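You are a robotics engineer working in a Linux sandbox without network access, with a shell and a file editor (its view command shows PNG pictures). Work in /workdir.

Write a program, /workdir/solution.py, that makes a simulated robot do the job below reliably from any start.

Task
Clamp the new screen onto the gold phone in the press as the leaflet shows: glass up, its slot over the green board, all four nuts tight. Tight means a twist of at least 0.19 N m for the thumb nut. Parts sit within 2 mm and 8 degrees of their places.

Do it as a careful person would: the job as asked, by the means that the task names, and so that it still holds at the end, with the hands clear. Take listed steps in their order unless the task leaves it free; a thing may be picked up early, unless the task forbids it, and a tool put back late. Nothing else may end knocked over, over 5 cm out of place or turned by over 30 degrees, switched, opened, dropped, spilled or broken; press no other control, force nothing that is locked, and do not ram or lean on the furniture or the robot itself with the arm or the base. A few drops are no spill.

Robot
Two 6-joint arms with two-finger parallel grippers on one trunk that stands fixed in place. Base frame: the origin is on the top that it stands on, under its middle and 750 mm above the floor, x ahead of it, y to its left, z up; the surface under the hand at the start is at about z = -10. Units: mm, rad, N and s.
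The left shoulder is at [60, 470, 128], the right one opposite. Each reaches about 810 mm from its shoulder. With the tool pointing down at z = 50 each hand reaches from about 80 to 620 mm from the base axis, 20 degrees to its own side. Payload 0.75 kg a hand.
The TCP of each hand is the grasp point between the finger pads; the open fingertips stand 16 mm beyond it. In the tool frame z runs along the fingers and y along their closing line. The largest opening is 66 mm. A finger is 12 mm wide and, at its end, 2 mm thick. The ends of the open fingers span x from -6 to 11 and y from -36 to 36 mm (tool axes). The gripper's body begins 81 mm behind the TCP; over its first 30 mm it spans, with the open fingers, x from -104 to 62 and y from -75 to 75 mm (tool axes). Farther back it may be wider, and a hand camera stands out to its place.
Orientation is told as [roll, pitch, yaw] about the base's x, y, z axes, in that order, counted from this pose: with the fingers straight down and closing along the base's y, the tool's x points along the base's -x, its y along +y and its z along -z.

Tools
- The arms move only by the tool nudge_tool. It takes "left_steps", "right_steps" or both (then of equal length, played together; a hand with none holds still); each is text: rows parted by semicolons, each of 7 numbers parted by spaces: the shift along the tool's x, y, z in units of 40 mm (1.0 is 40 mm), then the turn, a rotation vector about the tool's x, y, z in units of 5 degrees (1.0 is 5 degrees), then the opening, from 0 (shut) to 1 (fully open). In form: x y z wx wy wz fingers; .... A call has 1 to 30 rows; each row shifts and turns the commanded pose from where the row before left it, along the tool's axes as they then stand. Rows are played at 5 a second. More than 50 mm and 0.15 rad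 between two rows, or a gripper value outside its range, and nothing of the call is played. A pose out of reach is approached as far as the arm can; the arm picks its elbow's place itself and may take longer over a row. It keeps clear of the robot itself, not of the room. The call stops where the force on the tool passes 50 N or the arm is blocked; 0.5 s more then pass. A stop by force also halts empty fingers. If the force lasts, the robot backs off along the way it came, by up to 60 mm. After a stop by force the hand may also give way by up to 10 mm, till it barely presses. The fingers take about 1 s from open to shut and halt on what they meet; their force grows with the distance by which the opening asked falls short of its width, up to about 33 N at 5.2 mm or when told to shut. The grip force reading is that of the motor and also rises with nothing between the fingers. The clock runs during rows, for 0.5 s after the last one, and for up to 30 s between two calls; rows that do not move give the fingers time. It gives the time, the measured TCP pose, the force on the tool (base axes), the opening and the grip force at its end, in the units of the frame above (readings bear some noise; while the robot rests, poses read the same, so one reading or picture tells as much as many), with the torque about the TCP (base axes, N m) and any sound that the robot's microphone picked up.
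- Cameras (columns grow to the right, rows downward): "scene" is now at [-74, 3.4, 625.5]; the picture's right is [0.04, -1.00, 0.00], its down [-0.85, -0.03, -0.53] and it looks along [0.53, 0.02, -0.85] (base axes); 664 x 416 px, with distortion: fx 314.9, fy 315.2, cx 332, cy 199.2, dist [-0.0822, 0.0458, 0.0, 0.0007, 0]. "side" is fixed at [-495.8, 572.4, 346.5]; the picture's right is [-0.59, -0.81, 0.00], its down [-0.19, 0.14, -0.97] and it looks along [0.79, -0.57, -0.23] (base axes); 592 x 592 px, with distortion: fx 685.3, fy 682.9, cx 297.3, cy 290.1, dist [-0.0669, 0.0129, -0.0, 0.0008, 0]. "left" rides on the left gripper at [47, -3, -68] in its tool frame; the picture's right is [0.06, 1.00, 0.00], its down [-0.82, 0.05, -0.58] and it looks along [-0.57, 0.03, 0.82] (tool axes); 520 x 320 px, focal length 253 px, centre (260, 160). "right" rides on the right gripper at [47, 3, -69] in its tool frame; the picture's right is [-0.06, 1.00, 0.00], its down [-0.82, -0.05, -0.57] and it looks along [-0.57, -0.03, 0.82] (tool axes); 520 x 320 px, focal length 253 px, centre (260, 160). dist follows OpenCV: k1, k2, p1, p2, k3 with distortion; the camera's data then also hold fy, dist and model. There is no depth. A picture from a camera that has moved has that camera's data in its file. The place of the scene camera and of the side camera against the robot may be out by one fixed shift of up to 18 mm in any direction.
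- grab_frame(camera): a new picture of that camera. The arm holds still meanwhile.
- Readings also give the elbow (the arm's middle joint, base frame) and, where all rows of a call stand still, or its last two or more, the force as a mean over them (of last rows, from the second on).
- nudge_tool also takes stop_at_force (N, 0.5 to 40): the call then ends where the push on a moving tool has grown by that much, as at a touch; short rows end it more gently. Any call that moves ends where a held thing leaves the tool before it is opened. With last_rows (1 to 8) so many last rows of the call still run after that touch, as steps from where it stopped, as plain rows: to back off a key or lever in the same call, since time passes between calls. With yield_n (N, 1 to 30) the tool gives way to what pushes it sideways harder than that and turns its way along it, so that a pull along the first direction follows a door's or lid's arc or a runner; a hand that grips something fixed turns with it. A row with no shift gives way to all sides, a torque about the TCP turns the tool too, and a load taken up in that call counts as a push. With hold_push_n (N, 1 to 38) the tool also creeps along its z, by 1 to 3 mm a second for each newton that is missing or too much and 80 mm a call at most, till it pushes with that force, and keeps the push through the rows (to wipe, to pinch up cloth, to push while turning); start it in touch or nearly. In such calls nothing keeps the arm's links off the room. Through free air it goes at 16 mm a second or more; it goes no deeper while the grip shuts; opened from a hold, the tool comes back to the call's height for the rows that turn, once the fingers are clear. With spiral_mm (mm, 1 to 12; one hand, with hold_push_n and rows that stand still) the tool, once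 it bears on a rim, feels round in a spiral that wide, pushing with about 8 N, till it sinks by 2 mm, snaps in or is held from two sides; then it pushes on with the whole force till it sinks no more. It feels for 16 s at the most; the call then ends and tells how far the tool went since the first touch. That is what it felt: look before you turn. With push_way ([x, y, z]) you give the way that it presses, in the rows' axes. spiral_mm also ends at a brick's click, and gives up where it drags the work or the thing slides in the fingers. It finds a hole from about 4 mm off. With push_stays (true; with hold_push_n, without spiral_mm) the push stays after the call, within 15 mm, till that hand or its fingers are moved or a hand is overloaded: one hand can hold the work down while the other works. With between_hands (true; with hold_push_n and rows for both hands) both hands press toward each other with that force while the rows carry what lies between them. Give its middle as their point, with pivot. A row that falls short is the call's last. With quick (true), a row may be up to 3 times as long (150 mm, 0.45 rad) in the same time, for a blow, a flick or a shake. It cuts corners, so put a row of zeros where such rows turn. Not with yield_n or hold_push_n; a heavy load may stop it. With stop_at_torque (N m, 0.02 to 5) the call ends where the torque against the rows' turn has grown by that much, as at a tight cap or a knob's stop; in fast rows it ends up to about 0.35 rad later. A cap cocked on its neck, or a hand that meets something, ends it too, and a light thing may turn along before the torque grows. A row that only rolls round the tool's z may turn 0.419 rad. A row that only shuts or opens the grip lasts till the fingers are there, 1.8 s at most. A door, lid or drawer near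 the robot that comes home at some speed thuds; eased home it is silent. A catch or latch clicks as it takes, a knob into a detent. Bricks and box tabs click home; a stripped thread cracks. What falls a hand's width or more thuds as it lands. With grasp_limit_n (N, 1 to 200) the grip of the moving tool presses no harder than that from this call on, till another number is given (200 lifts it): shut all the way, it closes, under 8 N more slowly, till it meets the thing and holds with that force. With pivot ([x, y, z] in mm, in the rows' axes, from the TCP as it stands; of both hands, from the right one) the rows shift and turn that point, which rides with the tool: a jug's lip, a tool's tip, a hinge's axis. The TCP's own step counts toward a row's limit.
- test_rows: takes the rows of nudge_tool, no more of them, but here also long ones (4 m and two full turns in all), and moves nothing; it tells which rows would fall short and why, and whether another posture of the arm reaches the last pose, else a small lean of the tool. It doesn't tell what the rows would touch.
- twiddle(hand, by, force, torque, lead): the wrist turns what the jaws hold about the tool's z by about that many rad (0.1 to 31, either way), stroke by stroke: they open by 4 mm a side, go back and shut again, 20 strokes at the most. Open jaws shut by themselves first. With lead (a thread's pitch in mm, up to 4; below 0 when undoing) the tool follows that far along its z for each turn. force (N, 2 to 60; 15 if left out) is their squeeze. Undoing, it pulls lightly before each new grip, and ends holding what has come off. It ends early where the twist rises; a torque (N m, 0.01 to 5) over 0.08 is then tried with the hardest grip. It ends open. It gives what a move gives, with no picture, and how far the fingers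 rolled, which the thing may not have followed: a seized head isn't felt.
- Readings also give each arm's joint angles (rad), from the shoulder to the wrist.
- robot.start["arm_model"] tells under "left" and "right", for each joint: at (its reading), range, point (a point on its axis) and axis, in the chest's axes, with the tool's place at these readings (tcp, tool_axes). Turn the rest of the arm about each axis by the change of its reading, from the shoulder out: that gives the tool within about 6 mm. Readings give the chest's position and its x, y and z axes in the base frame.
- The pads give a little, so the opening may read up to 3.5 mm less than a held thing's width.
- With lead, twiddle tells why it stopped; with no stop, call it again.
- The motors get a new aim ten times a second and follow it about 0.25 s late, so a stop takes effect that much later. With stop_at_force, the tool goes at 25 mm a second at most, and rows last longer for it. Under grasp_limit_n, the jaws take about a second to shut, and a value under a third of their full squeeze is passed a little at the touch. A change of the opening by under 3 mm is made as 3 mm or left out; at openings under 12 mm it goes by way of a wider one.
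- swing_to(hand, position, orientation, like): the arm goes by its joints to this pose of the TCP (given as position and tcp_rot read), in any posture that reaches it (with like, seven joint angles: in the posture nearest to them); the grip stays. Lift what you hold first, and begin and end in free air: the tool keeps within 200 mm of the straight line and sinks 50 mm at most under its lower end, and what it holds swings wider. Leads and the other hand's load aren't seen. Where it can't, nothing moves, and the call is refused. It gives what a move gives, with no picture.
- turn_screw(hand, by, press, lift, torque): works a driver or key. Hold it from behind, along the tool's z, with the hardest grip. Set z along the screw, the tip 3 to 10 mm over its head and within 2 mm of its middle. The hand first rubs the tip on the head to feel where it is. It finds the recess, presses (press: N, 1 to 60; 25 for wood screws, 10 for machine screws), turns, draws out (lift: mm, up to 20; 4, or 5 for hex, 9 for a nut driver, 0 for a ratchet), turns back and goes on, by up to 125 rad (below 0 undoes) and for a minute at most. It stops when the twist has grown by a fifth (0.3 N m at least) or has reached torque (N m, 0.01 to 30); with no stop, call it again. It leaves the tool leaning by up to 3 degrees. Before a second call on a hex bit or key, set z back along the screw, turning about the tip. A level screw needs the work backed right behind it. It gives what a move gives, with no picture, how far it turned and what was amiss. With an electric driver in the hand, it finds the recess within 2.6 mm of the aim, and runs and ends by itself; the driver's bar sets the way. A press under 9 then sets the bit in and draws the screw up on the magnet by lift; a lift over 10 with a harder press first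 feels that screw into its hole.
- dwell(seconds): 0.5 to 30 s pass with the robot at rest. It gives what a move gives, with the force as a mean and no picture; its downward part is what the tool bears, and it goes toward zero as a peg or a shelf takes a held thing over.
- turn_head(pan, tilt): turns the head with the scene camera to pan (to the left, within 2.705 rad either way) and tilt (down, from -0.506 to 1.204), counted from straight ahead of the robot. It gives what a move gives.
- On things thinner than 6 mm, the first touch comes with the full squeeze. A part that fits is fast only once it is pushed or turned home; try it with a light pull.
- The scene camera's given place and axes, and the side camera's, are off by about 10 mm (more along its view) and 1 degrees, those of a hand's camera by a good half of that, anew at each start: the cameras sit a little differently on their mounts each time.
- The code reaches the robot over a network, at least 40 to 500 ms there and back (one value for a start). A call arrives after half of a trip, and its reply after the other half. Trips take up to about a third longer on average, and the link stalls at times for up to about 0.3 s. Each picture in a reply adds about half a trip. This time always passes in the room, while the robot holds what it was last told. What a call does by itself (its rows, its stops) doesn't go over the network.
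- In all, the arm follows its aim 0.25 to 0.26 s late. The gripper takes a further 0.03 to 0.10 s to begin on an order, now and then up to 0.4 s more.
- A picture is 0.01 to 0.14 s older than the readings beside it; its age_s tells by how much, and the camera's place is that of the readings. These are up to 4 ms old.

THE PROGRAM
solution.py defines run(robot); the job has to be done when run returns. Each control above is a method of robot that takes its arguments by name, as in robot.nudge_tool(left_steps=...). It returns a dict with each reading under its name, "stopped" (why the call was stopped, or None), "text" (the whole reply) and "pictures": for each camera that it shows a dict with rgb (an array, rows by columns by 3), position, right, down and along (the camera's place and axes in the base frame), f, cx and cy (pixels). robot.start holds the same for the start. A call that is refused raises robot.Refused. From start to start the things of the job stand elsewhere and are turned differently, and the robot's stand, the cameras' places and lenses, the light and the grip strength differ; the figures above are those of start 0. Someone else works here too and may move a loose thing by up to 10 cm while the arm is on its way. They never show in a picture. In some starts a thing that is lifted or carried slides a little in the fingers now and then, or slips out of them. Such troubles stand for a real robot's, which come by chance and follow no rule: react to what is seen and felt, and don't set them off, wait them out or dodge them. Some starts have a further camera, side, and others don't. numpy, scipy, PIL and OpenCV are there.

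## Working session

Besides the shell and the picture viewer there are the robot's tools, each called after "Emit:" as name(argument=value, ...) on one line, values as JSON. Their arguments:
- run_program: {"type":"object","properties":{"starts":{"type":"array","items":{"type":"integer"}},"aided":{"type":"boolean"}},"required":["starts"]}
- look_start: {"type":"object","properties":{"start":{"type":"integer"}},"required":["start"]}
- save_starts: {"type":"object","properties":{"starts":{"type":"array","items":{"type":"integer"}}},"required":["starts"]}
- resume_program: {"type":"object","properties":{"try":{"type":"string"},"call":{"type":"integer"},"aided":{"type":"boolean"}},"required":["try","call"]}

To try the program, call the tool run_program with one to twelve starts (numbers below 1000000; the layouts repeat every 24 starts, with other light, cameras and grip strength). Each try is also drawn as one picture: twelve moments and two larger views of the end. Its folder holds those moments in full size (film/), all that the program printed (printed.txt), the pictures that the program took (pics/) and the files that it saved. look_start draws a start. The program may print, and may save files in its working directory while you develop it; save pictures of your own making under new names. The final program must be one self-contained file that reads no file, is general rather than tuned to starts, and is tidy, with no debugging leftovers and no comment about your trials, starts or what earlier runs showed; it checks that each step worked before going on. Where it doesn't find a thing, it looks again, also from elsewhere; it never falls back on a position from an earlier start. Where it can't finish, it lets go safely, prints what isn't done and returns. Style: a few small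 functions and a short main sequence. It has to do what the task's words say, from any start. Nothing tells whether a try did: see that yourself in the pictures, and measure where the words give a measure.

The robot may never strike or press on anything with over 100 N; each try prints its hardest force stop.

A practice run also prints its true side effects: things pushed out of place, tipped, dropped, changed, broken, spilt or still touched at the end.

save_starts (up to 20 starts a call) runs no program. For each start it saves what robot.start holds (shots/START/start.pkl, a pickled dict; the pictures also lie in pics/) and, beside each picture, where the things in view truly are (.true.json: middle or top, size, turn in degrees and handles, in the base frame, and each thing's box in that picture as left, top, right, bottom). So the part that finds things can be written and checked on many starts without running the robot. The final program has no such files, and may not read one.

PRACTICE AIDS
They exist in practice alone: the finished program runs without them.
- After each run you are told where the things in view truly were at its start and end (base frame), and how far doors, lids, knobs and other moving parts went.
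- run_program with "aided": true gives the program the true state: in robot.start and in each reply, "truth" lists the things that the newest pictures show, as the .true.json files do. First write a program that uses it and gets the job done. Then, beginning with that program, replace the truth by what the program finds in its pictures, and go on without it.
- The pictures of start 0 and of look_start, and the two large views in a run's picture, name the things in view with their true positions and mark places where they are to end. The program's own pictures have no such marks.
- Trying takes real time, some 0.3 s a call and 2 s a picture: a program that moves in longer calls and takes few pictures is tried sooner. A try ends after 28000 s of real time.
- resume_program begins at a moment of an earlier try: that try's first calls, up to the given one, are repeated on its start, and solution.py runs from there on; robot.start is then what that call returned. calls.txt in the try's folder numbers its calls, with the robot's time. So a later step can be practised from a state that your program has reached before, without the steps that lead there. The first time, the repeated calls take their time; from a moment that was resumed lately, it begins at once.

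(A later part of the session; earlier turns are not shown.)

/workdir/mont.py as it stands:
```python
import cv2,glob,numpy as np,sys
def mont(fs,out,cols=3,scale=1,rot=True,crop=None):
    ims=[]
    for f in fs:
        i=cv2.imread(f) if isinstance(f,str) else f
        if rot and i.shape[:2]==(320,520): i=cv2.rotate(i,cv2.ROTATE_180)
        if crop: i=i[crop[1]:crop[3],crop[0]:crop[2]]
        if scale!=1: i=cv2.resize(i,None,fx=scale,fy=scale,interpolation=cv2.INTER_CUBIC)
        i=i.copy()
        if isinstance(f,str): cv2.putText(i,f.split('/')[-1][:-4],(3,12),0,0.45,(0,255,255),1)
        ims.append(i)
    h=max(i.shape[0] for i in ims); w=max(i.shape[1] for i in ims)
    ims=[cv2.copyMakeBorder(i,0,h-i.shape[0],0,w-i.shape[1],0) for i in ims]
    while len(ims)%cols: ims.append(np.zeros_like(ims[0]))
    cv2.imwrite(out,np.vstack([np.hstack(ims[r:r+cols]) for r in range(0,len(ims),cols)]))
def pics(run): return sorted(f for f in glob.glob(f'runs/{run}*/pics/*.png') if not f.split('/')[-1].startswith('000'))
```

```bash
cd /workdir; cat > solution.py <<'E'
import numpy as np, cv2, time, pickle
from scipy.spatial.transform import Rotation as Rot
R0=np.diag([-1.,1,-1])
def rot(rpy): return Rot.from_euler('xyz',rpy).as_matrix()@R0
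def rows_to(p0,Ra,p1,Rb,g):
    rv=Rot.from_matrix(Ra.T@Rb).as_rotvec()
    n=int(max(1,np.ceil(np.linalg.norm(p1-p0)/35),np.ceil(np.linalg.norm(rv)/0.12)))
    out=[];R=Ra
    for i in range(n):
        d=R.T@(p1-p0)/n/40
        out.append(' '.join('%.5f'%v for v in [*d,*(np.degrees(rv)/n/5),g]))
        R=R@Rot.from_rotvec(rv/n).as_matrix()
    return '; '.join(out)
def run(robot):
    r=robot.start
    log=[]
    cmd={h:(np.array(r[h+'_position']),rot(r[h+'_tcp_rot'])) for h in('left','right')}
    def go(h,p,rpy,g=1,pic=True):
        nonlocal r
        p=np.array(p,float)
        r=robot.nudge_tool(**{h+'_steps':rows_to(*cmd[h],p,rot(rpy),g)+'; 0 0 0 0 0 0 %g'%g})
        cmd[h]=(p,rot(rpy))
        if np.linalg.norm(p-r[h+'_position'])>25: print('short',p,r['text']); cmd[h]=(np.array(r[h+'_position']),rot(r[h+'_tcp_rot']))
        if pic:
            q=robot.grab_frame(camera=h)
            log.append(dict(hand=h,cmd=cmd[h],r={k:v for k,v in r.items() if k not in('text','truth','pictures')},pic=q['pictures'][h],truth=q['truth']))
    b=[t for t in r['truth'] if t['name']=='press base'] if isinstance(r['truth'],list) else [t for t in r['truth']['things'] if t['name']=='press base']
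    c=np.array(b[0]['centre']); z0=b[0]['foot_top_z'][0]
    rng=np.random.default_rng(1)
    go('left',[300,350,200],[0,0,0],pic=False)
    go('right',[300,-350,200],[0,0,0],pic=False)
    for h,sg in(('right',-1),('left',1)):
        if np.hypot(c[0]-60,c[1]-470*sg)>590: continue
        go(h,[c[0],c[1],170],[0,0,0],pic=False)
        for yaw in (0,-0.5,-1,-1.5,-0.7,0,0.5,1,1.5,0.7):
            for k in range(3):
                d=rng.uniform(-15,15,2); back=rng.uniform(20,45)
                tilt=rng.uniform(-0.12,0.12,2)*(k==2)
                go(h,[c[0]+d[0]-back*np.cos(yaw),c[1]+d[1]+10*sg-back*np.sin(yaw),z0+rng.uniform(105,150)],[tilt[0],tilt[1],yaw])
        go(h,[c[0],c[1],200],[0,0,0],pic=False)
        go(h,[300,350*sg,200],[0,0,0],pic=False)
    pickle.dump(dict(log=log,model=robot.start['arm_model'],base=b[0]),open('log.pkl','wb'))
E
```

```text
(no output)
```

Emit:
run_program(starts=[0,8,12,16], aided=true)

```text
start 0: the program ran to its end; ended at 135 s after 128 calls; force stops 0; side effects: none; picture: runs/006_start0/film.png
truly, at the start (base frame, mm): press base middle [305.0, 21.0, 25.0], turned -90.0 degrees; brass peg middle [257.0, 131.0, 8.0], turned 27.0 degrees; brass peg middle [331.0, 270.0, -4.0], turned -50.0 degrees; brass peg middle [314.0, 326.0, 8.0], turned 31.0 degrees; brass peg middle [50.0, 199.0, 8.0], turned -168.0 degrees; brass peg middle [516.0, 330.0, 8.0], turned -102.0 degrees; brass peg middle [292.0, -109.0, 8.0], turned 102.0 degrees; gold phone middle [178.0, -165.0, -6.0], turned 21.0 degrees; new screen middle [290.0, -234.0, 3.0], turned 5.0 degrees; blue rubber pad middle [241.0, -406.0, -7.0], turned -68.0 degrees; pressure plate middle [370.0, -291.0, -5.0], turned 6.0 degrees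; red clamp bar middle [511.0, -216.0, -5.0], turned 19.0 degrees; red clamp bar middle [392.0, -159.0, -5.0], turned 0.0 degrees; yellow washer middle [310.0, 242.0, -7.0], turned -84.0 degrees; yellow washer middle [412.0, 119.0, -7.0], turned -171.0 degrees; yellow washer middle [161.0, 73.0, -7.0], turned -8.0 degrees
truly, at the end (base frame, mm): press base middle [305.0, 21.0, 25.0], turned -90.0 degrees; brass peg middle [257.0, 131.0, 8.0], turned 27.0 degrees; brass peg middle [331.0, 270.0, -4.0], turned -50.0 degrees; brass peg middle [314.0, 326.0, 8.0], turned 31.0 degrees; brass peg middle [50.0, 199.0, 8.0], turned -168.0 degrees; brass peg middle [516.0, 330.0, 8.0], turned -102.0 degrees; brass peg middle [292.0, -109.0, 8.0], turned 102.0 degrees; gold phone middle [178.0, -165.0, -6.0], turned 21.0 degrees; new screen middle [290.0, -234.0, 3.0], turned 5.0 degrees; blue rubber pad middle [241.0, -406.0, -7.0], turned -68.0 degrees; pressure plate middle [370.0, -291.0, -5.0], turned 6.0 degrees; red clamp bar middle [511.0, -216.0, -5.0], turned 19.0 degrees; red clamp bar middle [392.0, -159.0, -5.0], turned 0.0 degrees; yellow washer middle [310.0, 242.0, -7.0], turned -84.0 degrees; yellow washer middle [412.0, 119.0, -7.0], turned -171.0 degrees; yellow washer middle [161.0, 73.0, -7.0], turned -8.0 degrees

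start 8: the program ran to its end; ended at 132 s after 128 calls; force stops 0; side effects: none; picture: runs/006_start8/film.png
truly, at the start (base frame, mm): press base middle [288.0, -22.0, 31.0], turned -91.0 degrees; brass peg middle [474.0, 194.0, 14.0], turned 121.0 degrees; brass peg middle [404.0, -67.0, 14.0], turned 38.0 degrees; brass peg middle [180.0, -59.0, 14.0], turned 40.0 degrees; brass peg middle [148.0, 68.0, 14.0], turned -78.0 degrees; brass peg middle [351.0, 161.0, 14.0], turned -115.0 degrees; brass peg middle [355.0, 103.0, 14.0], turned -170.0 degrees; gold phone middle [350.0, -178.0, 1.0], turned -13.0 degrees; new screen middle [224.0, -317.0, 9.0], turned 36.0 degrees; blue rubber pad middle [259.0, -457.0, 0.0], turned 161.0 degrees; pressure plate middle [485.0, -408.0, 1.0], turned -52.0 degrees; red clamp bar middle [417.0, 8.0, 1.0], turned -135.0 degrees; red clamp bar middle [84.0, -138.0, 1.0], turned 151.0 degrees; yellow washer middle [338.0, -253.0, 0.0], turned -33.0 degrees; yellow washer middle [359.0, 317.0, 0.0], turned -115.0 degrees; yellow washer middle [445.0, 153.0, 0.0], turned 160.0 degrees
truly, at the end (base frame, mm): press base middle [288.0, -22.0, 31.0], turned -91.0 degrees; brass peg middle [474.0, 194.0, 14.0], turned 121.0 degrees; brass peg middle [404.0, -67.0, 14.0], turned 38.0 degrees; brass peg middle [180.0, -59.0, 14.0], turned 40.0 degrees; brass peg middle [148.0, 68.0, 14.0], turned -78.0 degrees; brass peg middle [351.0, 161.0, 14.0], turned -115.0 degrees; brass peg middle [355.0, 103.0, 14.0], turned -170.0 degrees; gold phone middle [350.0, -178.0, 1.0], turned -13.0 degrees; new screen middle [224.0, -317.0, 9.0], turned 36.0 degrees; blue rubber pad middle [259.0, -457.0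, 0.0], turned 161.0 degrees; pressure plate middle [485.0, -408.0, 1.0], turned -52.0 degrees; red clamp bar middle [417.0, 8.0, 1.0], turned -135.0 degrees; red clamp bar middle [84.0, -138.0, 1.0], turned 151.0 degrees; yellow washer middle [338.0, -253.0, 0.0], turned -33.0 degrees; yellow washer middle [359.0, 317.0, 0.0], turned -115.0 degrees; yellow washer middle [445.0, 153.0, 0.0], turned 160.0 degrees
short [288. -22. 200.] clock: 128.6
left_position: [268.5, -5.1, 194.2]
left_tcp_rot: [-0.051, -0.067, 0.005]
left_wrist_force: [-3.4, 3.5, -6.3]
left_wrist_torque: [-0.1, 0.01, 0.1]
left_width: 65.9
left_grasp_force: 0.1
left_joint angles: [1.173, 0.548, 0.0, 0.888, -0.04, 1.634, 1.171]
left_elbow: [139.9, 279.0, 352.9]
right_position: [302.6, -348.9, 200.5]
right_tcp_rot: [0.007, 0.002, 0.0]
right_wrist_force: [4.8, 4.2, 2.0]
right_wrist_torque: [-0.04, -0.08, -0.14]
right_width: 65.9
right_grasp_force: 0.1
right_joint angles: [0.459, -0.286, 0.0, 1.965, 0.007, 1.463, 0.457]
right_elbow: [35.1, -482.0, 433.0]
left joints allow a turn about the tool's z of: [4.189, -1.745]
chest position: [-0.0, -0.0, 128.0]
chest axes: [[1.0, 0.0, 0.0], [0.0, 1.0, 0.0], [0.0, 0.0, 1.0]]
head pan, tilt: [-0.101, 0.96]

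start 12: the program ran to its end; ended at 150 s after 128 calls; force stops 0; side effects: none; picture: runs/006_start12/film.png
truly, at the start (base frame, mm): press base middle [254.0, -18.0, 31.0], turned -90.0 degrees; brass peg middle [302.0, 374.0, 12.0], turned -161.0 degrees; brass peg middle [323.0, 211.0, 12.0], turned -137.0 degrees; brass peg middle [112.0, 212.0, 12.0], turned 175.0 degrees; brass peg middle [269.0, 341.0, 12.0], turned 164.0 degrees; brass peg middle [312.0, 93.0, 12.0], turned 161.0 degrees; brass peg middle [144.0, 16.0, 12.0], turned 93.0 degrees; gold phone middle [65.0, -163.0, -3.0], turned -126.0 degrees; new screen middle [236.0, -192.0, 5.0], turned -9.0 degrees; blue rubber pad middle [326.0, -425.0, -4.0], turned 86.0 degrees; pressure plate middle [516.0, -262.0, -2.0], turned -56.0 degrees; red clamp bar middle [413.0, -24.0, -2.0], turned -106.0 degrees; red clamp bar middle [380.0, -216.0, -2.0], turned 6.0 degrees; yellow washer middle [386.0, 153.0, -4.0], turned -165.0 degrees; yellow washer middle [93.0, -35.0, -4.0], turned -74.0 degrees; yellow washer middle [331.0, 137.0, -4.0], turned -38.0 degrees
truly, at the end (base frame, mm): press base middle [254.0, -18.0, 31.0], turned -90.0 degrees; brass peg middle [302.0, 374.0, 12.0], turned -161.0 degrees; brass peg middle [323.0, 211.0, 12.0], turned -137.0 degrees; brass peg middle [112.0, 212.0, 12.0], turned 175.0 degrees; brass peg middle [269.0, 341.0, 12.0], turned 164.0 degrees; brass peg middle [312.0, 93.0, 12.0], turned 161.0 degrees; brass peg middle [144.0, 16.0, 12.0], turned 93.0 degrees; gold phone middle [65.0, -163.0, -3.0], turned -126.0 degrees; new screen middle [236.0, -192.0, 5.0], turned -9.0 degrees; blue rubber pad middle [326.0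, -425.0, -4.0], turned 86.0 degrees; pressure plate middle [516.0, -262.0, -2.0], turned -56.0 degrees; red clamp bar middle [413.0, -24.0, -2.0], turned -106.0 degrees; red clamp bar middle [380.0, -216.0, -2.0], turned 6.0 degrees; yellow washer middle [386.0, 153.0, -4.0], turned -165.0 degrees; yellow washer middle [93.0, -35.0, -4.0], turned -74.0 degrees; yellow washer middle [331.0, 137.0, -4.0], turned -38.0 degrees

start 16: the program ran to its end; ended at 109 s after 128 calls; force stops 0; side effects: none; picture: runs/006_start16/film.png
truly, at the start (base frame, mm): press base middle [227.0, -18.0, 29.0], turned -92.0 degrees; brass peg middle [141.0, 118.0, 12.0], turned 76.0 degrees; brass peg middle [47.0, 63.0, 12.0], turned 180.0 degrees; brass peg middle [389.0, 100.0, 12.0], turned 104.0 degrees; brass peg middle [485.0, 237.0, 12.0], turned 74.0 degrees; brass peg middle [293.0, 154.0, 12.0], turned -161.0 degrees; brass peg middle [368.0, -13.0, 12.0], turned -136.0 degrees; gold phone middle [219.0, -173.0, -1.0], turned -1.0 degrees; new screen middle [210.0, -259.0, 7.0], turned -10.0 degrees; blue rubber pad middle [247.0, -511.0, -2.0], turned -83.0 degrees; pressure plate middle [413.0, -366.0, -1.0], turned -121.0 degrees; red clamp bar middle [319.0, -301.0, -1.0], turned 146.0 degrees; red clamp bar middle [78.0, -171.0, -1.0], turned -133.0 degrees; yellow washer middle [136.0, 39.0, -2.0], turned -148.0 degrees; yellow washer middle [335.0, 300.0, -2.0], turned -67.0 degrees; yellow washer middle [463.0, 317.0, -2.0], turned -32.0 degrees
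truly, at the end (base frame, mm): press base middle [227.0, -18.0, 29.0], turned -92.0 degrees; brass peg middle [141.0, 118.0, 12.0], turned 76.0 degrees; brass peg middle [47.0, 63.0, 12.0], turned 180.0 degrees; brass peg middle [389.0, 100.0, 12.0], turned 104.0 degrees; brass peg middle [485.0, 237.0, 12.0], turned 74.0 degrees; brass peg middle [293.0, 154.0, 12.0], turned -161.0 degrees; brass peg middle [368.0, -13.0, 12.0], turned -136.0 degrees; gold phone middle [219.0, -173.0, -1.0], turned -1.0 degrees; new screen middle [210.0, -259.0, 7.0], turned -10.0 degrees; blue rubber pad middle [247.0, -511.0, -2.0], turned -83.0 degrees; pressure plate middle [413.0, -366.0, -1.0], turned -121.0 degrees; red clamp bar middle [319.0, -301.0, -1.0], turned 146.0 degrees; red clamp bar middle [78.0, -171.0, -1.0], turned -133.0 degrees; yellow washer middle [136.0, 39.0, -2.0], turned -148.0 degrees; yellow washer middle [335.0, 300.0, -2.0], turned -67.0 degrees; yellow washer middle [463.0, 317.0, -2.0], turned -32.0 degrees
```

```bash
cd /workdir; ls runs/006_start0; python3 -c "
import pickle
from mont import *
L=pickle.load(open('runs/006_start0/log.pkl','rb'))['log']
for i in (0,9,20): print(L[i]['r']['right_position'],L[i]['r']['right_tcp_rot'])
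ims=[L[i]['pic']['rgb'][...,::-1].copy() for i in (0,9)]
mont(ims,'v/a.png',1,3,rot=False)
"
```

```text
calls.txt
film
film.png
log.pkl
pics
printed.txt
solution.py
[284.7, 23.6, 105.6] [-0.014, 0.003, 0.005]
[292.4, 41.8, 106.8] [-0.002, -0.021, -1.486]
[274.5, -4.4, 109.8] [-0.009, 0.0, 0.506]
```

View /workdir/v/a.png

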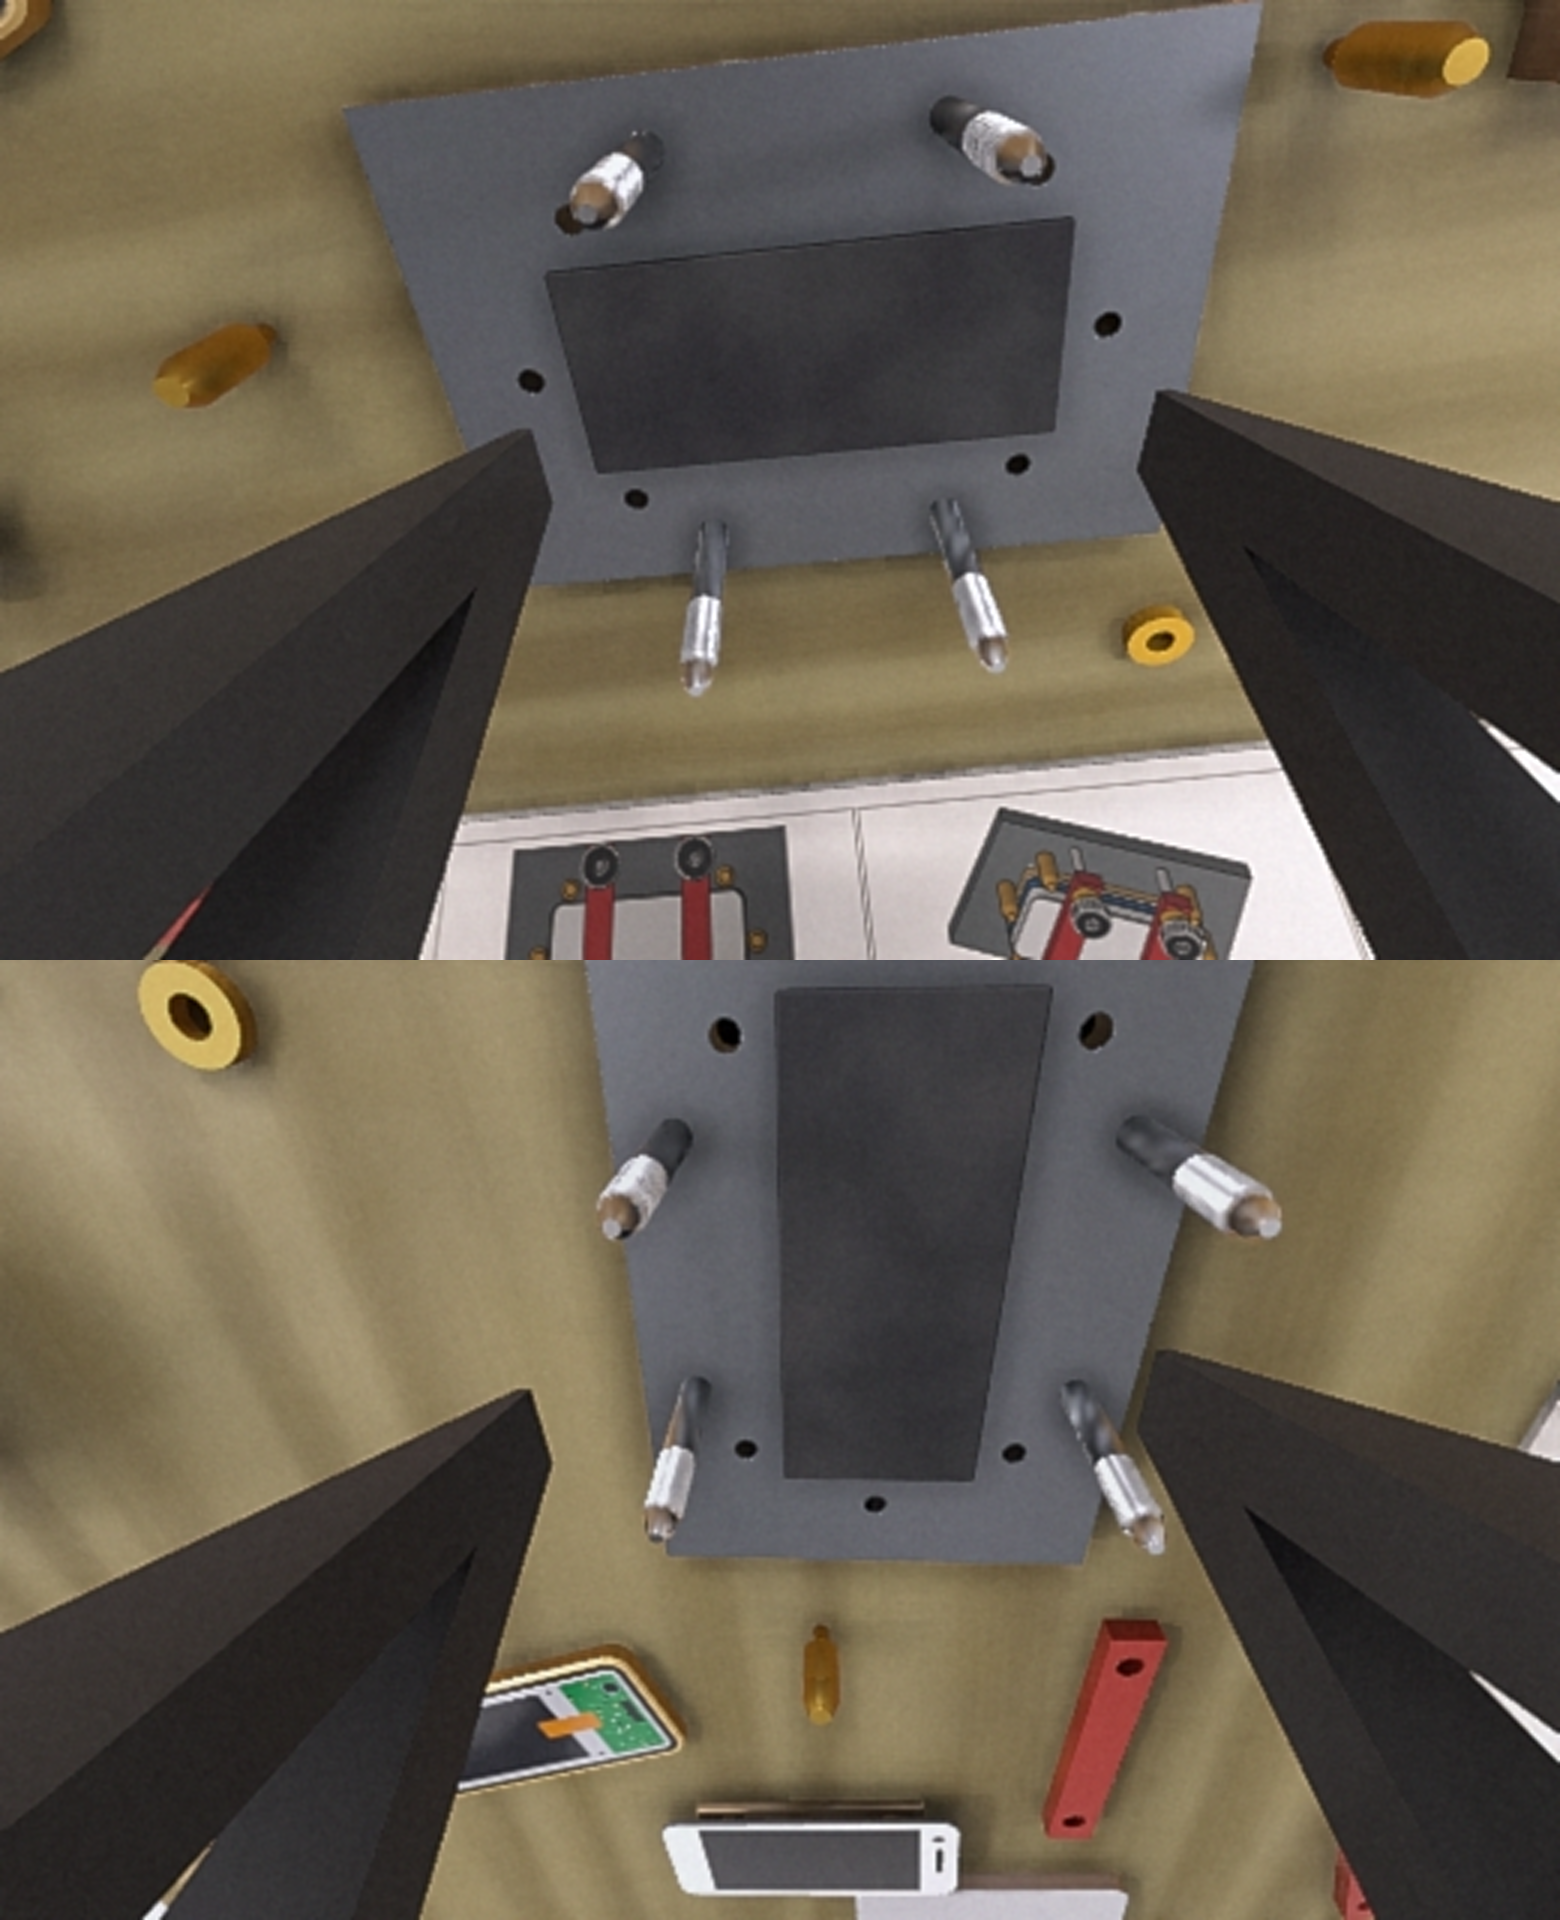

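```bash
cd /workdir; cat > ba1.py <<'E'
import pickle, numpy as np, cv2
from scipy.optimize import least_squares
from scipy.spatial.transform import Rotation as Rot
L=pickle.load(open('runs/006_start0/log.pkl','rb'))['log']
# press frame: x = -base y, y = base x
A={'c--':None}
o0={('c',1,-1):(343,108),('c',-1,-1):(1262,2),('m',1,-1):(546,272),('m',-1,-1):(1074,216),('m',-1,1):(1055,430),('m',1,1):(597,473),('e',1,0):(531,381),('e',-1,0):(1107,324),('h',1,1):(636,498),('h',-1,1):(1017,464),('h',1,-1):(571,219),
('s',1,-1):(586,213),('s',-1,-1):(1030,166),('s',1,1):(695,688),('s',-1,1):(996,663)}
o9={('m',-1,-1):(777,992),('m',-1,1):(1052,986),('m',1,1):(974,1480),('m',1,-1):(784,1478),('h',-1,-1):(725,1034),('h',-1,1):(1096,1030),('h',1,-1):(745,1448),('h',1,1):(1013,1452),('e',1,0):(875,1503),('c',1,-1):(668,1553),('c',1,1):(1084,1563),
('s',-1,-1):(611,1226),('s',-1,1):(1269,1225),('s',1,-1):(659,1533),('s',1,1):(1156,1545)}
o9={k:(v[0],v[1]-960) for k,v in o9.items()}
def pt(k,g):
    t,a,b=k
    return {'c':(90*a,62*b,0),'m':(g[0]*a,g[1]*b,g[2]),'e':(g[3]*a,0,0),'h':(g[4]*a,g[5]*b,0),'s':(g[6]*a,g[7]*b,g[8])}[t]
def res(x):
    out=[]
    for j,o in enumerate((o0,o9)):
        R=Rot.from_rotvec(x[9+6*j:12+6*j]).as_matrix(); t=x[12+6*j:15+6*j]
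        P=np.array([pt(k,x) for k in o])@R.T+t
        out.append((P[:,:2]/P[:,2:]*253+[260,160]-np.array(list(o.values()))/3).ravel())
    return np.concatenate(out)
x=[60,28,1,68,50,36,30,50,58]
Rp=Rot.from_euler('z',-90,degrees=True).as_matrix()
for i in (0,9):
    p=L[i]['pic']; C=np.array([p['right'],p['down'],p['along']])
    x+=list(Rot.from_matrix(C@Rp).as_rotvec())+list(C@(np.array([305,21,3])-p['position'])/0.96)
s=least_squares(res,x)
print(s.x[:9].round(2),np.abs(s.fun).max(),s.fun.std())
for j,i in enumerate((0,9)):
    p=L[i]['pic']; C=np.array([p['right'],p['down'],p['along']])
    R=Rot.from_rotvec(s.x[9+6*j:12+6*j]).as_matrix(); t=s.x[12+6*j:15+6*j]*0.96
    Ct=R@Rp.T
    print(np.degrees(Rot.from_matrix(Ct.T@C).as_rotvec()), np.array([305,21,3])-Ct.T@t-p['position'])
E
python3 ba1.py
```

```text
[57.81 25.88  2.51 68.75 50.2  36.17 31.2  48.24 57.32] 0.6886624643547066 0.3096138706479094
[ 1.46853266  2.98212235 -2.68930079] [-0.95902645 -8.17680174 -7.19835017]
[ 1.77030813  2.81404668 -2.51421966] [-2.34655621 -2.1451481  -7.91059422]
```

```bash
cd /workdir; cat > ef.py <<'E'
import pickle, numpy as np, cv2
from scipy.spatial.transform import Rotation as Rot
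def seg(a,b,n,pol):
    a,b=np.array(a,float),np.array(b,float); t=(np.arange(n)+.5)/n
    return np.c_[a+t[:,None]*(b-a),np.tile((b-a)/np.linalg.norm(b-a),(n,1)),np.full(n,pol)]
def rect(x,y,z,step,pol):
    c=[(x,-y,z),(x,y,z),(-x,y,z),(-x,-y,z)]
    return np.vstack([seg(c[i],c[(i+1)%4],int(np.linalg.norm(np.subtract(c[i],c[(i+1)%4]))/step),pol) for i in range(4)])
def circ(x,y,z,r,n,pol):
    a=np.arange(n)*2*np.pi/n
    return np.c_[x+r*np.cos(a),y+r*np.sin(a),np.full(n,z),-np.sin(a),np.cos(a),0*a,np.full(n,pol)]
def rod(x,y,z0,z1,r,eye,n,pol):
    d=np.array([eye[0]-x,eye[1]-y]); d/=np.linalg.norm(d); s=np.array([-d[1],d[0]])*r
    return np.vstack([seg((x+s[0],y+s[1],z0),(x+s[0],y+s[1],z1),n,pol),seg((x-s[0],y-s[1],z1),(x-s[0],y-s[1],z0),n,pol)])
G0=np.array([58,26,2,68.7,50,36.2,31,48,3.1,33,49,4])
def press(eye,g=G0):
    E=[rect(90,62,0,5,0),rect(g[0],g[1],g[2],4,1)]
    for a in(1,-1):
        E.append(circ(a*g[3],0,0,g[8],14,1))
        for b in(1,-1): E+= [circ(a*g[4],b*g[5],0,g[8],14,1),rod(a*g[6],b*g[7],g[9],g[10],g[11],eye,6,-1)]
    return np.vstack(E)
def proj(P,R,t):
    Q=P@R.T+t; return Q[:,:2]/Q[:,2:]*253+[259.5,159.5]
def pn(E,R,t):
    u=proj(E[:,:3],R,t); d=proj(E[:,:3]+.1*E[:,3:6],R,t)-u; d/=np.linalg.norm(d,axis=1,keepdims=True)
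    return u,np.c_[-d[:,1],d[:,0]]
def samp(im,xy): return cv2.remap(im,xy[...,0].astype('f4'),xy[...,1].astype('f4'),cv2.INTER_LINEAR,borderMode=cv2.BORDER_REPLICATE)
def search(im,mask,u,n,pol,reach):
    s=np.arange(-reach-1,reach+1.01,.5)
    pr=samp(im,u[:,None]+s[None,:,None]*n[:,None]); g=pr[:,2:]-pr[:,:-2]; s=s[1:-1]
    sc=np.where(pol[:,None]==0,np.linalg.norm(g,axis=2)/1.7,np.maximum(g.mean(2)*pol[:,None],0))
    w=sc*np.exp(-.5*(s/reach)**2); k=np.clip(w.argmax(1),1,len(s)-2); i=np.arange(len(u))
    for _ in range(3):
        k=np.clip(k+np.argmax(np.c_[sc[i,k-1],sc[i,k],sc[i,k+1]],1)-1,1,len(s)-2)
    a,b,c=sc[i,k-1],sc[i,k],sc[i,k+1]
    d=s[k]+.5*np.clip(.5*(a-c)/np.minimum(a-2*b+c,-1e-6),-1,1)
    v=u+d[:,None]*n
    ok=(samp(mask,v[:,None])[:,0]>.99)&(samp(mask,u[:,None])[:,0]>.99)&(b>2.5)
    return d,ok
def fit(im,mask,R,t,model,reaches=(8,6,4,3,2,2)):
    for reach in reaches:
        E=model(-R.T@t); u,n=pn(E,R,t); d,ok=search(im,mask,u,n,E[:,6],reach)
        J=np.zeros((len(u),6))
        for j in range(6):
            e=np.zeros(6); e[j]=1e-3
            J[:,j]=((proj(E[:,:3],R@Rot.from_rotvec(e[:3]).as_matrix(),t+e[3:])-u)*n).sum(1)/1e-3
        x=np.zeros(6)
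        for it in range(8):
            r=d-J@x; w=ok/(1+(r/(reach*.25))**2)
            x=np.linalg.solve(J.T@(w[:,None]*J)+1e-3*np.eye(6),J.T@(w*d))
        R=R@Rot.from_rotvec(x[:3]).as_matrix(); t=t+x[3:]
    r=d-J@x
    return R,t,(ok&(abs(r)<.7)).sum(),ok.sum(),(u+d[:,None]*n,n,ok&(abs(r)<1.5))
def draw(im,u,ok=None,k=3):
    o=cv2.resize(im[...,::-1].astype('u1'),None,fx=k,fy=k,interpolation=cv2.INTER_CUBIC)
    for i,p in enumerate(u): cv2.circle(o,(int((p[0]+.5)*k),int((p[1]+.5)*k)),1,(0,255,0) if ok is None or ok[i] else (0,0,255),-1)
    return o
E
cat > ba2.py <<'E'
from ef import *
from mont import mont
import sys
out={}
for st in (0,8,12,16):
    D=pickle.load(open(f'runs/006_start{st}/log.pkl','rb')); b=D['base']; sc=b['size'][0]/180
    Rp=Rot.from_euler('z',b['yaw'],degrees=True).as_matrix(); c=np.array([*b['centre'][:2],b['foot_top_z'][0]+14*sc])
    res=[];vis=[]
    for h in('right','left'):
        L=[l for l in D['log'] if l['hand']==h]
        med=np.percentile([l['pic']['rgb'].mean(2) for l in L],90,axis=0)
        fm=(med<np.median(med)*.55); fm[:100]=0
        fm=cv2.morphologyEx(fm.astype('u1'),cv2.MORPH_OPEN,np.ones((5,5)))
        mask=1-cv2.dilate(fm,np.ones((9,9))).astype('f4'); mask[:2]=mask[-2:]=0; mask[:,:2]=mask[:,-2:]=0
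        dR=np.eye(3); dp=np.zeros(3); first=True
        for l in L:
            p=l['pic']; im=cv2.GaussianBlur(p['rgb'].astype('f4'),(0,0),.7)
            C=Rot.from_matrix(np.array([p['right'],p['down'],p['along']])).as_matrix()
            best=None; rng=np.random.default_rng(0)
            for k in range(150):
                e=rng.normal(0,.035 if first else .015,3)*(k>0); f=rng.normal(0,4,3)*(k>0)
                Ct=C@(Rot.from_rotvec(e).as_matrix()@dR).T
                r=fit(im,mask,Ct@Rp,Ct@(c-p['position']-dp-f)/sc,press)
                if best is None or r[2]>best[2]: best=r
                if best[2]>.8*best[3] and best[2]>120 and k>=2: break
            R,t=best[:2]; Ct=R@Rp.T; pos=c-Ct.T@t*sc
            good=best[2]>.7*best[3] and best[2]>100
            if good: dR=Ct.T@C; dp=pos-p['position']; first=False
            res.append(dict(l,R=R,t=t,Ct=Ct,pos=pos,good=good,obs=best[4]))
            if len(res)%5==1: print(st,h,k,best[2:4],np.round(l['r'][h+'_tcp_rot'][2],1),np.degrees(Rot.from_matrix(Ct.T@C).as_rotvec()).round(1),(pos-p['position']).round(1))
    out[st]=dict(D,log=res)
pickle.dump(out,open('ba2.pkl','wb'))
l=out[0]['log'][9]; u,n=pn(press(-l['R'].T@l['t']),l['R'],l['t']); cv2.imwrite('v/a.png',draw(l['pic']['rgb'],u,l['obs'][2]))
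E
time python3 ba2.py
```

```text
0 right 2 (np.int64(288), np.int64(308)) 0.0 [ 1.5  3.3 -2.7] [-0.  -8.4 -7.2]
0 right 2 (np.int64(293), np.int64(303)) -0.5 [ 1.7  3.2 -2.7] [-2.3 -5.6 -7.5]
0 right 2 (np.int64(233), np.int64(244)) -1.5 [ 1.8  2.8 -2.6] [-2.3 -1.9 -8.5]
0 right 2 (np.int64(297), np.int64(311)) -0.0 [ 1.5  3.3 -2.9] [-0.7 -7.9 -7.6]
0 right 2 (np.int64(307), np.int64(315)) 0.5 [ 1.3  3.3 -3. ] [ 1.6 -8.3 -8.6]
0 right 2 (np.int64(305), np.int64(321)) 1.5 [ 1.1  2.9 -2.9] [  5.1  -6.4 -11.4]
0 left 2 (np.int64(225), np.int64(264)) 0.0 [-0.6 -0.5 -2.6] [-8.  -1.   0.4]
0 left 2 (np.int64(222), np.int64(258)) -0.5 [-0.4 -0.  -2.6] [-6.4  1.   0.5]
0 left 2 (np.int64(241), np.int64(292)) -1.5 [-0.1 -0.3 -2.6] [-1.8  3.1  0.6]
0 left 2 (np.int64(223), np.int64(261)) -0.0 [-0.5 -0.5 -2.6] [-8.2 -0.9  0.1]
0 left 2 (np.int64(240), np.int64(276)) 0.5 [-0.5 -0.5 -2.6] [-7.9 -3.9  0.3]
0 left 2 (np.int64(232), np.int64(277)) 1.5 [-0.3 -0.8 -2.6] [-4.6 -7.7  0.6]
8 right 5 (np.int64(244), np.int64(270)) 0.0 [-3.1 -3.1  2.3] [0.4 1.1 0.2]
8 right 2 (np.int64(243), np.int64(262)) -0.5 [-3.2 -3.2  2.2] [ 0.9  2.2 -0.9]
8 right 2 (np.int64(199), np.int64(218)) -1.5 [-3.3 -3.5  2.2] [1.9 2.9 0.3]
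8 right 2 (np.int64(228), np.int64(252)) 0.0 [-3.1 -3.   2.5] [0.7 0.9 0.7]
8 right 2 (np.int64(258), np.int64(270)) 0.5 [-3.2 -3.   2.5] [0.8 0.4 2.5]
8 right 2 (np.int64(280), np.int64(295)) 1.5 [-3.8 -2.7  2.4] [ 1.5 -0.4  6.2]
8 left 2 (np.int64(225), np.int64(244)) 0.0 [0.2 2.8 0.1] [13.6  4.8  1.1]
8 left 2 (np.int64(225), np.int64(264)) -0.5 [0.5 3.  0.5] [13.2  0.7  1.3]
8 left 2 (np.int64(254), np.int64(282)) -1.5 [0.3 2.3 0.3] [ 5.5 -2.3 -0.7]
8 left 2 (np.int64(239), np.int64(276)) -0.0 [0.4 2.8 0.4] [13.8  4.3  1.3]
8 left 2 (np.int64(260), np.int64(275)) 0.5 [0.4 3.1 0.2] [14.2  8.1  1.1]
8 left 2 (np.int64(224), np.int64(246)) 1.5 [-0.1  2.8 -0.4] [ 7.5 12.7 -0.4]
12 right 2 (np.int64(237), np.int64(252)) 0.0 [ 0.7  2.4 -0.8] [ 8.  -3.7 -0.8]
12 right 2 (np.int64(235), np.int64(249)) -0.5 [ 0.4  2.4 -1. ] [ 7.9 -6.2 -1.2]
12 right 2 (np.int64(187), np.int64(195)) -1.5 [ 0.3  2.7 -0.9] [  2.8 -10.8  -2.8]
12 right 2 (np.int64(221), np.int64(248)) -0.0 [ 0.7  2.5 -1.1] [ 8.3 -3.6 -1. ]
12 right 2 (np.int64(251), np.int64(270)) 0.5 [ 0.8  2.7 -1.1] [ 7.4 -0.6 -1.3]
12 right 2 (np.int64(269), np.int64(287)) 1.5 [ 1.3  2.7 -1. ] [ 1.1  2.1 -3.6]
12 left 7 (np.int64(204), np.int64(230)) -0.0 [-0.3  3.5  1.7] [ 9.4 10.7 -0.5]
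12 left 2 (np.int64(237), np.int64(260)) -0.5 [-0.1  3.4  1.9] [10.   6.4 -1.5]
12 left 2 (np.int64(252), np.int64(264)) -1.5 [-0.6  3.3  1.9] [ 6.9 -0.9 -3.7]
12 left 2 (np.int64(228), np.int64(265)) -0.0 [-0.1  3.6  1.9] [ 9.9 10.6 -1. ]
12 left 2 (np.int64(239), np.int64(256)) 0.5 [-0.1  3.9  1.5] [ 7.  13.4 -0.7]
12 left 2 (np.int64(216), np.int64(228)) 1.5 [-0.5  3.8  0.9] [-1.9 13.8 -2.1]
16 right 2 (np.int64(305), np.int64(311)) 0.0 [-0.2  2.1  0.4] [-0.1 -5.8  1.2]
16 right 2 (np.int64(295), np.int64(304)) -0.5 [-0.1  2.   0.4] [-2.  -4.4  0.9]
16 right 2 (np.int64(221), np.int64(232)) -1.5 [-0.   2.1  0.3] [-3.2 -0.7 -0.5]
16 right 2 (np.int64(287), np.int64(306)) -0.0 [-0.2  2.1  0.3] [-0.4 -5.5  1.3]
16 right 2 (np.int64(294), np.int64(302)) 0.5 [-0.4  2.1  0.2] [ 2.  -5.2  1.3]
16 right 2 (np.int64(289), np.int64(307)) 1.5 [-0.1  1.9  0.2] [ 4.6 -2.9 -0.5]
16 left 2 (np.int64(237), np.int64(264)) -0.0 [-1.1  3.5  2. ] [ 3.6 -3.   3.6]
16 left 2 (np.int64(217), np.int64(248)) -0.5 [-1.   3.7  2.2] [-0.5 -1.9  2.8]
16 left 2 (np.int64(247), np.int64(288)) -1.5 [-1.3  3.6  2.2] [-5.5  3.6  0.3]
16 left 2 (np.int64(222), np.int64(260)) 0.0 [-0.9  3.5  2.2] [ 3.4 -3.   3.6]
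16 left 2 (np.int64(233), np.int64(274)) 0.5 [-0.9  3.7  1.8] [ 7.2 -1.1  3.4]
16 left 2 (np.int64(213), np.int64(247)) 1.5 [-0.9  3.6  1.2] [9.7 4.7 1. ]
real	0m8.916s
user	0m8.571s
sys	0m0.484s
```

View /workdir/v/a.png

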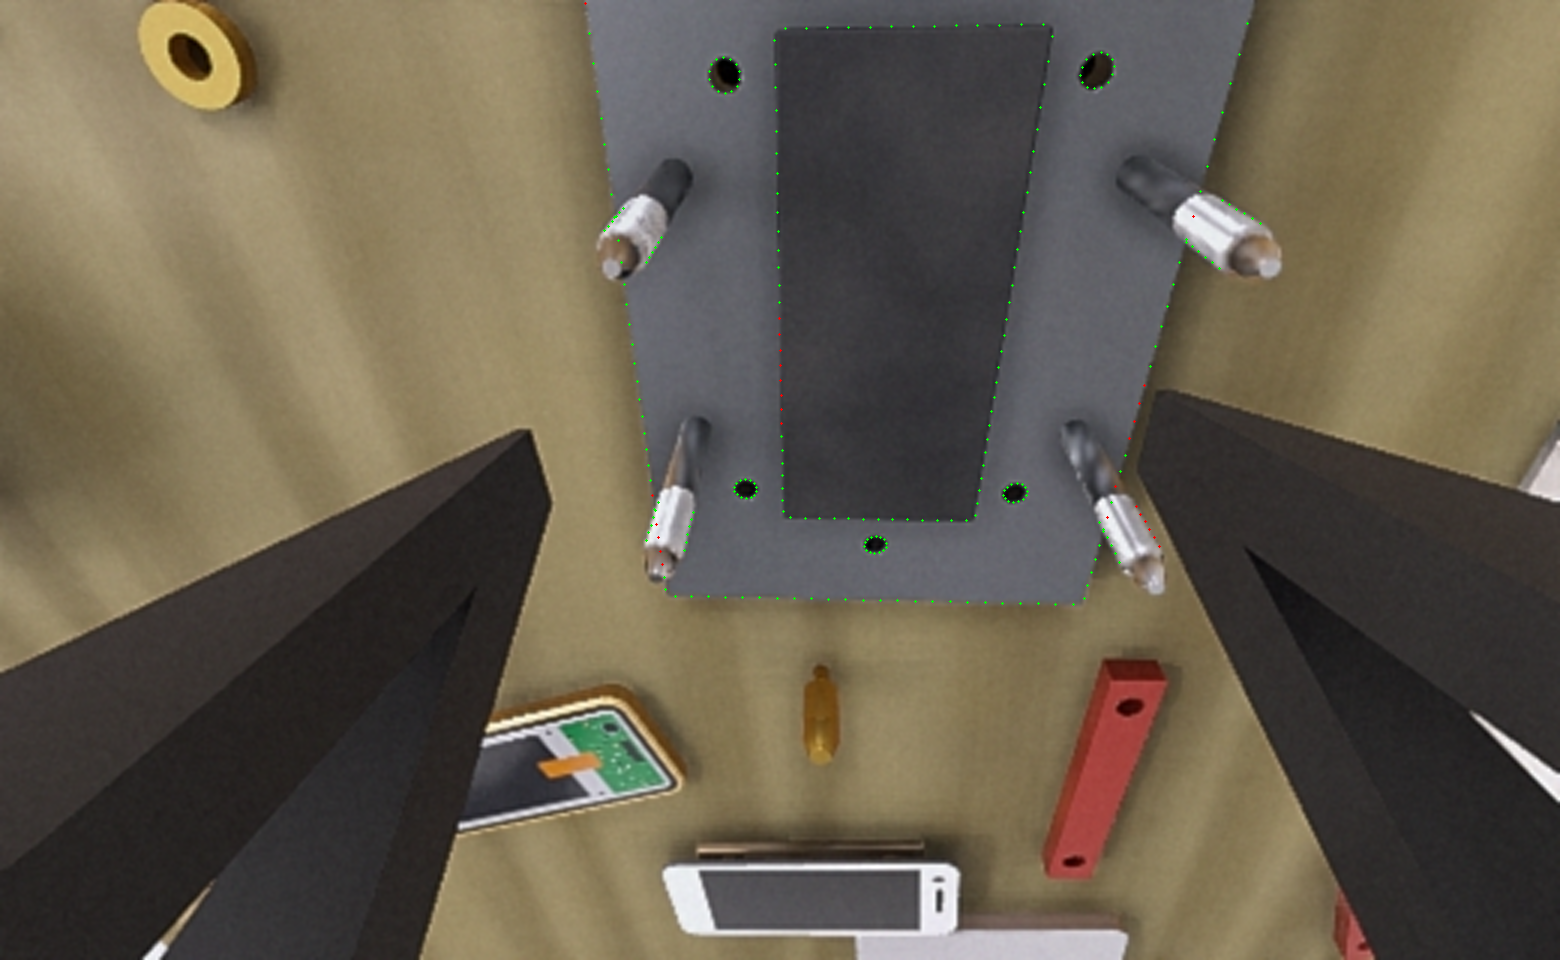

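```bash
cd /workdir; cat > ba3.py <<'E'
from ef import *
from scipy.optimize import least_squares
np.set_printoptions(suppress=True,precision=2,linewidth=160)
O=pickle.load(open('ba2.pkl','rb'))
R0=np.diag([-1.,1,-1])
def rot(rpy): return Rot.from_euler('xyz',rpy).as_matrix()@R0
# geometry per start by schur elimination
for st,D in O.items():
    H=np.zeros((12,12));bb=np.zeros(12)
    for l in D['log']:
        if not l['good']: continue
        v,n,ok=l['obs']; R,t=l['R'],l['t']; eye=-R.T@t
        def f(x):
            E=press(eye,G0+x[6:]); return (((proj(E[:,:3],R@Rot.from_rotvec(x[:3]).as_matrix(),t+x[3:6])-v)*n).sum(1))[ok]
        r=f(np.zeros(18)); J=np.array([(f(np.eye(18)[j]*1e-4)-r)/1e-4 for j in range(18)]).T
        w=1/np.sqrt(1+(r/.5)**2); J*=w[:,None]; r=r*w
        Q=np.eye(len(r))-J[:,:6]@np.linalg.pinv(J[:,:6]); A=Q@J[:,6:]
        H+=A.T@A; bb+=A.T@r
    H[9,9]+=1e6;H[10,10]+=1e6
    print(st,G0-np.linalg.solve(H,bb),sum(l['good'] for l in D['log']))
def fk(m,q,frames=False):
    p=np.array(m['tcp']);R=np.array(m['tool_axes']).T
    R=Rot.from_matrix(R).as_matrix()
    for j in range(6,-1,-1):
        if j==2: continue
        a=np.array(m['axis'][j]); Q=Rot.from_rotvec(a/np.linalg.norm(a)*(q[j]-m['at'][j])).as_matrix(); c=np.array(m['point'][j]); p=c+Q@(p-c); R=Q@R
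    return p+[0,0,128],R
def ik(m,p,R,q):
    s=least_squares(lambda x:np.r_[fk(m,x)[0]-p,100*Rot.from_matrix(fk(m,x)[1]@R.T).as_rotvec(),x[2]],q); return s.x
for st,D in O.items():
  for h in('right','left'):
    L=[l for l in D['log'] if l['hand']==h and l['good']]; m=D['model'][h]
    for l in L:
        r=l['r']; l['q']=ik(m,np.array(r[h+'_position']),rot(r[h+'_tcp_rot']),np.array(r[h+'_joint angles']))
        l['qc']=ik(m,*l['cmd'],l['q'])
        p=l['pic']; l['C']=np.array([p['right'],p['down'],p['along']])
    dq=np.array([l['q']-l['r'][h+'_joint angles'] for l in L]); e=np.array([l['qc']-l['q'] for l in L])
    l=L[0]; p,R=fk(m,l['q']); cp=R.T@(l['pic']['position']-p); cR=Rot.from_matrix(R.T@l['C'].T).as_matrix()
    def res(x,prior=True):
        out=[]
        for l in L:
            p,R=fk(m,l['q']+np.insert(x[:6],2,0))
            pos=p+R@(cp+x[6:9]); C=R@Rot.from_rotvec(x[9:12]).as_matrix()@cR
            dr=Rot.from_matrix(l['Ct'].T@C.T).as_rotvec()
            # residual at the press centre
            c=np.array(D['base']['centre'],float)-[0,0,20]
            out+=[C@l['Ct']@(c-l['pos'])+pos-c-x[12:15],np.degrees(dr)*3]
        return np.concatenate(out+([x[:6]/.05,x[6:9]/5,x[9:12]/.01,x[12:15]/.5] if prior else []))
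    s=least_squares(res,np.zeros(15)); r=res(s.x,False).reshape(-1,6)
    print(st,h,'dq',np.degrees(s.x[:6]),'cam',s.x[6:9],np.degrees(s.x[9:12]),'res',r.std(0)/[1,1,1,3,3,3])
    print('    ik-read',dq.std(0)*1000,' cmd-q min',e.min(0)*1000,'max',e.max(0)*1000)
    for l,x in zip(L,r): l['res']=x
print(cp,cR)
pickle.dump(O,open('ba3.pkl','wb'))
E
time python3 ba3.py
```

```text
0 [58.05 26.15  1.92 68.48 49.96 36.03 30.97 47.96  2.91 33.   49.    4.06] 60
8 [58.11 26.18  1.9  68.55 50.   36.05 31.   48.    2.92 33.   49.    4.05] 60
12 [58.06 26.15  2.03 68.53 49.99 36.04 30.96 47.97  3.   33.   49.    4.05] 60
16 [58.07 26.16  1.91 68.53 49.99 36.04 31.02 47.96  2.94 33.   49.    4.07] 60
0 right dq [-1.19 -0.6   0.44  3.14  0.17  1.33] cam [ 1.75 -6.95 13.05] [-0.22  0.45  0.13] res [0.19 0.3  0.27 0.06 0.09 0.1 ]
    ik-read [0.64 1.01 0.   1.73 0.84 1.25 0.93]  cmd-q min [  -8.25  -36.48   -0.   -137.13  -30.51  -22.45   -5.76] max [22.01 72.92  0.   42.3  10.43 57.1  24.73]
0 left dq [ 0.48  0.01  0.15 -0.39 -0.6  -1.93] cam [ 5.4  -1.25 -1.52] [ 0.37 -0.01  0.09] res [0.17 0.27 0.23 0.09 0.1  0.07]
    ik-read [0.51 0.94 0.   1.34 0.8  1.34 0.74]  cmd-q min [ -8.99 -46.78  -0.   -14.76   7.69 -50.44 -12.73] max [ 3.66  5.53  0.   87.99 19.03  5.35  9.52]
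8 right dq [ 0.95  1.13 -1.29 -4.41  1.86 -0.74] cam [ 1.69  2.65 -5.75] [-0.23  0.17 -0.06] res [0.29 0.33 0.34 0.09 0.09 0.05]
    ik-read [0.57 0.83 0.   1.28 0.8  1.03 0.84]  cmd-q min [ -9.64 -29.67  -0.   -14.61   1.31  -8.91 -12.19] max [ 7.03 11.22  0.   21.33 10.81  7.02  9.94]
8 left dq [-1.4   0.06 -0.08  2.28  1.1  -1.24] cam [-7.42 -0.2   0.38] [-0.25  0.26  0.06] res [0.24 0.24 0.32 0.09 0.12 0.07]
    ik-read [0.63 1.67 0.   3.18 0.66 1.94 0.76]  cmd-q min [ -31.62  -44.19   -0.   -275.28   -0.49  -29.42  -40.1 ] max [  4.82 158.91   0.    45.93  51.18 206.01   7.88]
12 right dq [-1.16 -0.5   0.68  2.87  0.29 -0.67] cam [-6.56 -0.06  3.91] [-0.13 -0.43 -0.03] res [0.18 0.26 0.31 0.05 0.07 0.06]
    ik-read [0.53 0.79 0.   0.96 0.88 1.02 1.05]  cmd-q min [-11.14 -19.51  -0.   -11.97   0.23  -6.16 -12.93] max [ 8.   10.05  0.   14.87 10.15  5.63  5.53]
12 left dq [-1.43 -0.67  1.04  3.67  0.34 -0.29] cam [-7.68  6.05  4.06] [-0.28 -0.07 -0.05] res [0.26 0.37 0.37 0.09 0.08 0.06]
    ik-read [0.64 0.87 0.   1.53 0.87 1.22 1.09]  cmd-q min [ -20.94  -31.58   -0.   -113.95    1.23  -17.84  -22.72] max [ 4.87 68.91  0.   24.58 32.31 87.56  8.02]
16 right dq [-0.67  0.06 -0.4   1.85  1.08 -1.34] cam [ 1.12 -3.93  1.99] [ 0.09  0.05 -0.01] res [0.15 0.17 0.15 0.06 0.07 0.04]
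    ik-read [0.62 0.97 0.   1.11 0.8  1.24 0.89]  cmd-q min [ -7.6  -22.5   -0.   -15.25   5.05 -13.71 -12.26] max [ 4.22 10.54  0.   20.3  10.02  4.27  5.75]
16 left dq [-1.45 -0.83  0.77  3.88  0.17  0.02] cam [-0.88 -5.91  3.25] [ 0.08 -0.19  0.06] res [0.17 0.24 0.3  0.11 0.1  0.05]
    ik-read [0.69 0.96 0.   1.92 0.81 1.57 0.74]  cmd-q min [ -15.08  -25.73   -0.   -212.51    3.94  -15.37  -20.44] max [  8.28 117.71   0.    22.02  26.56 109.35   8.76]
[ 46.45  -2.73 -69.04] [[ 0.06 -0.82 -0.57]
 [ 1.    0.05  0.04]
 [-0.   -0.57  0.82]]
real	0m14.166s
user	0m16.901s
sys	0m0.290s
```

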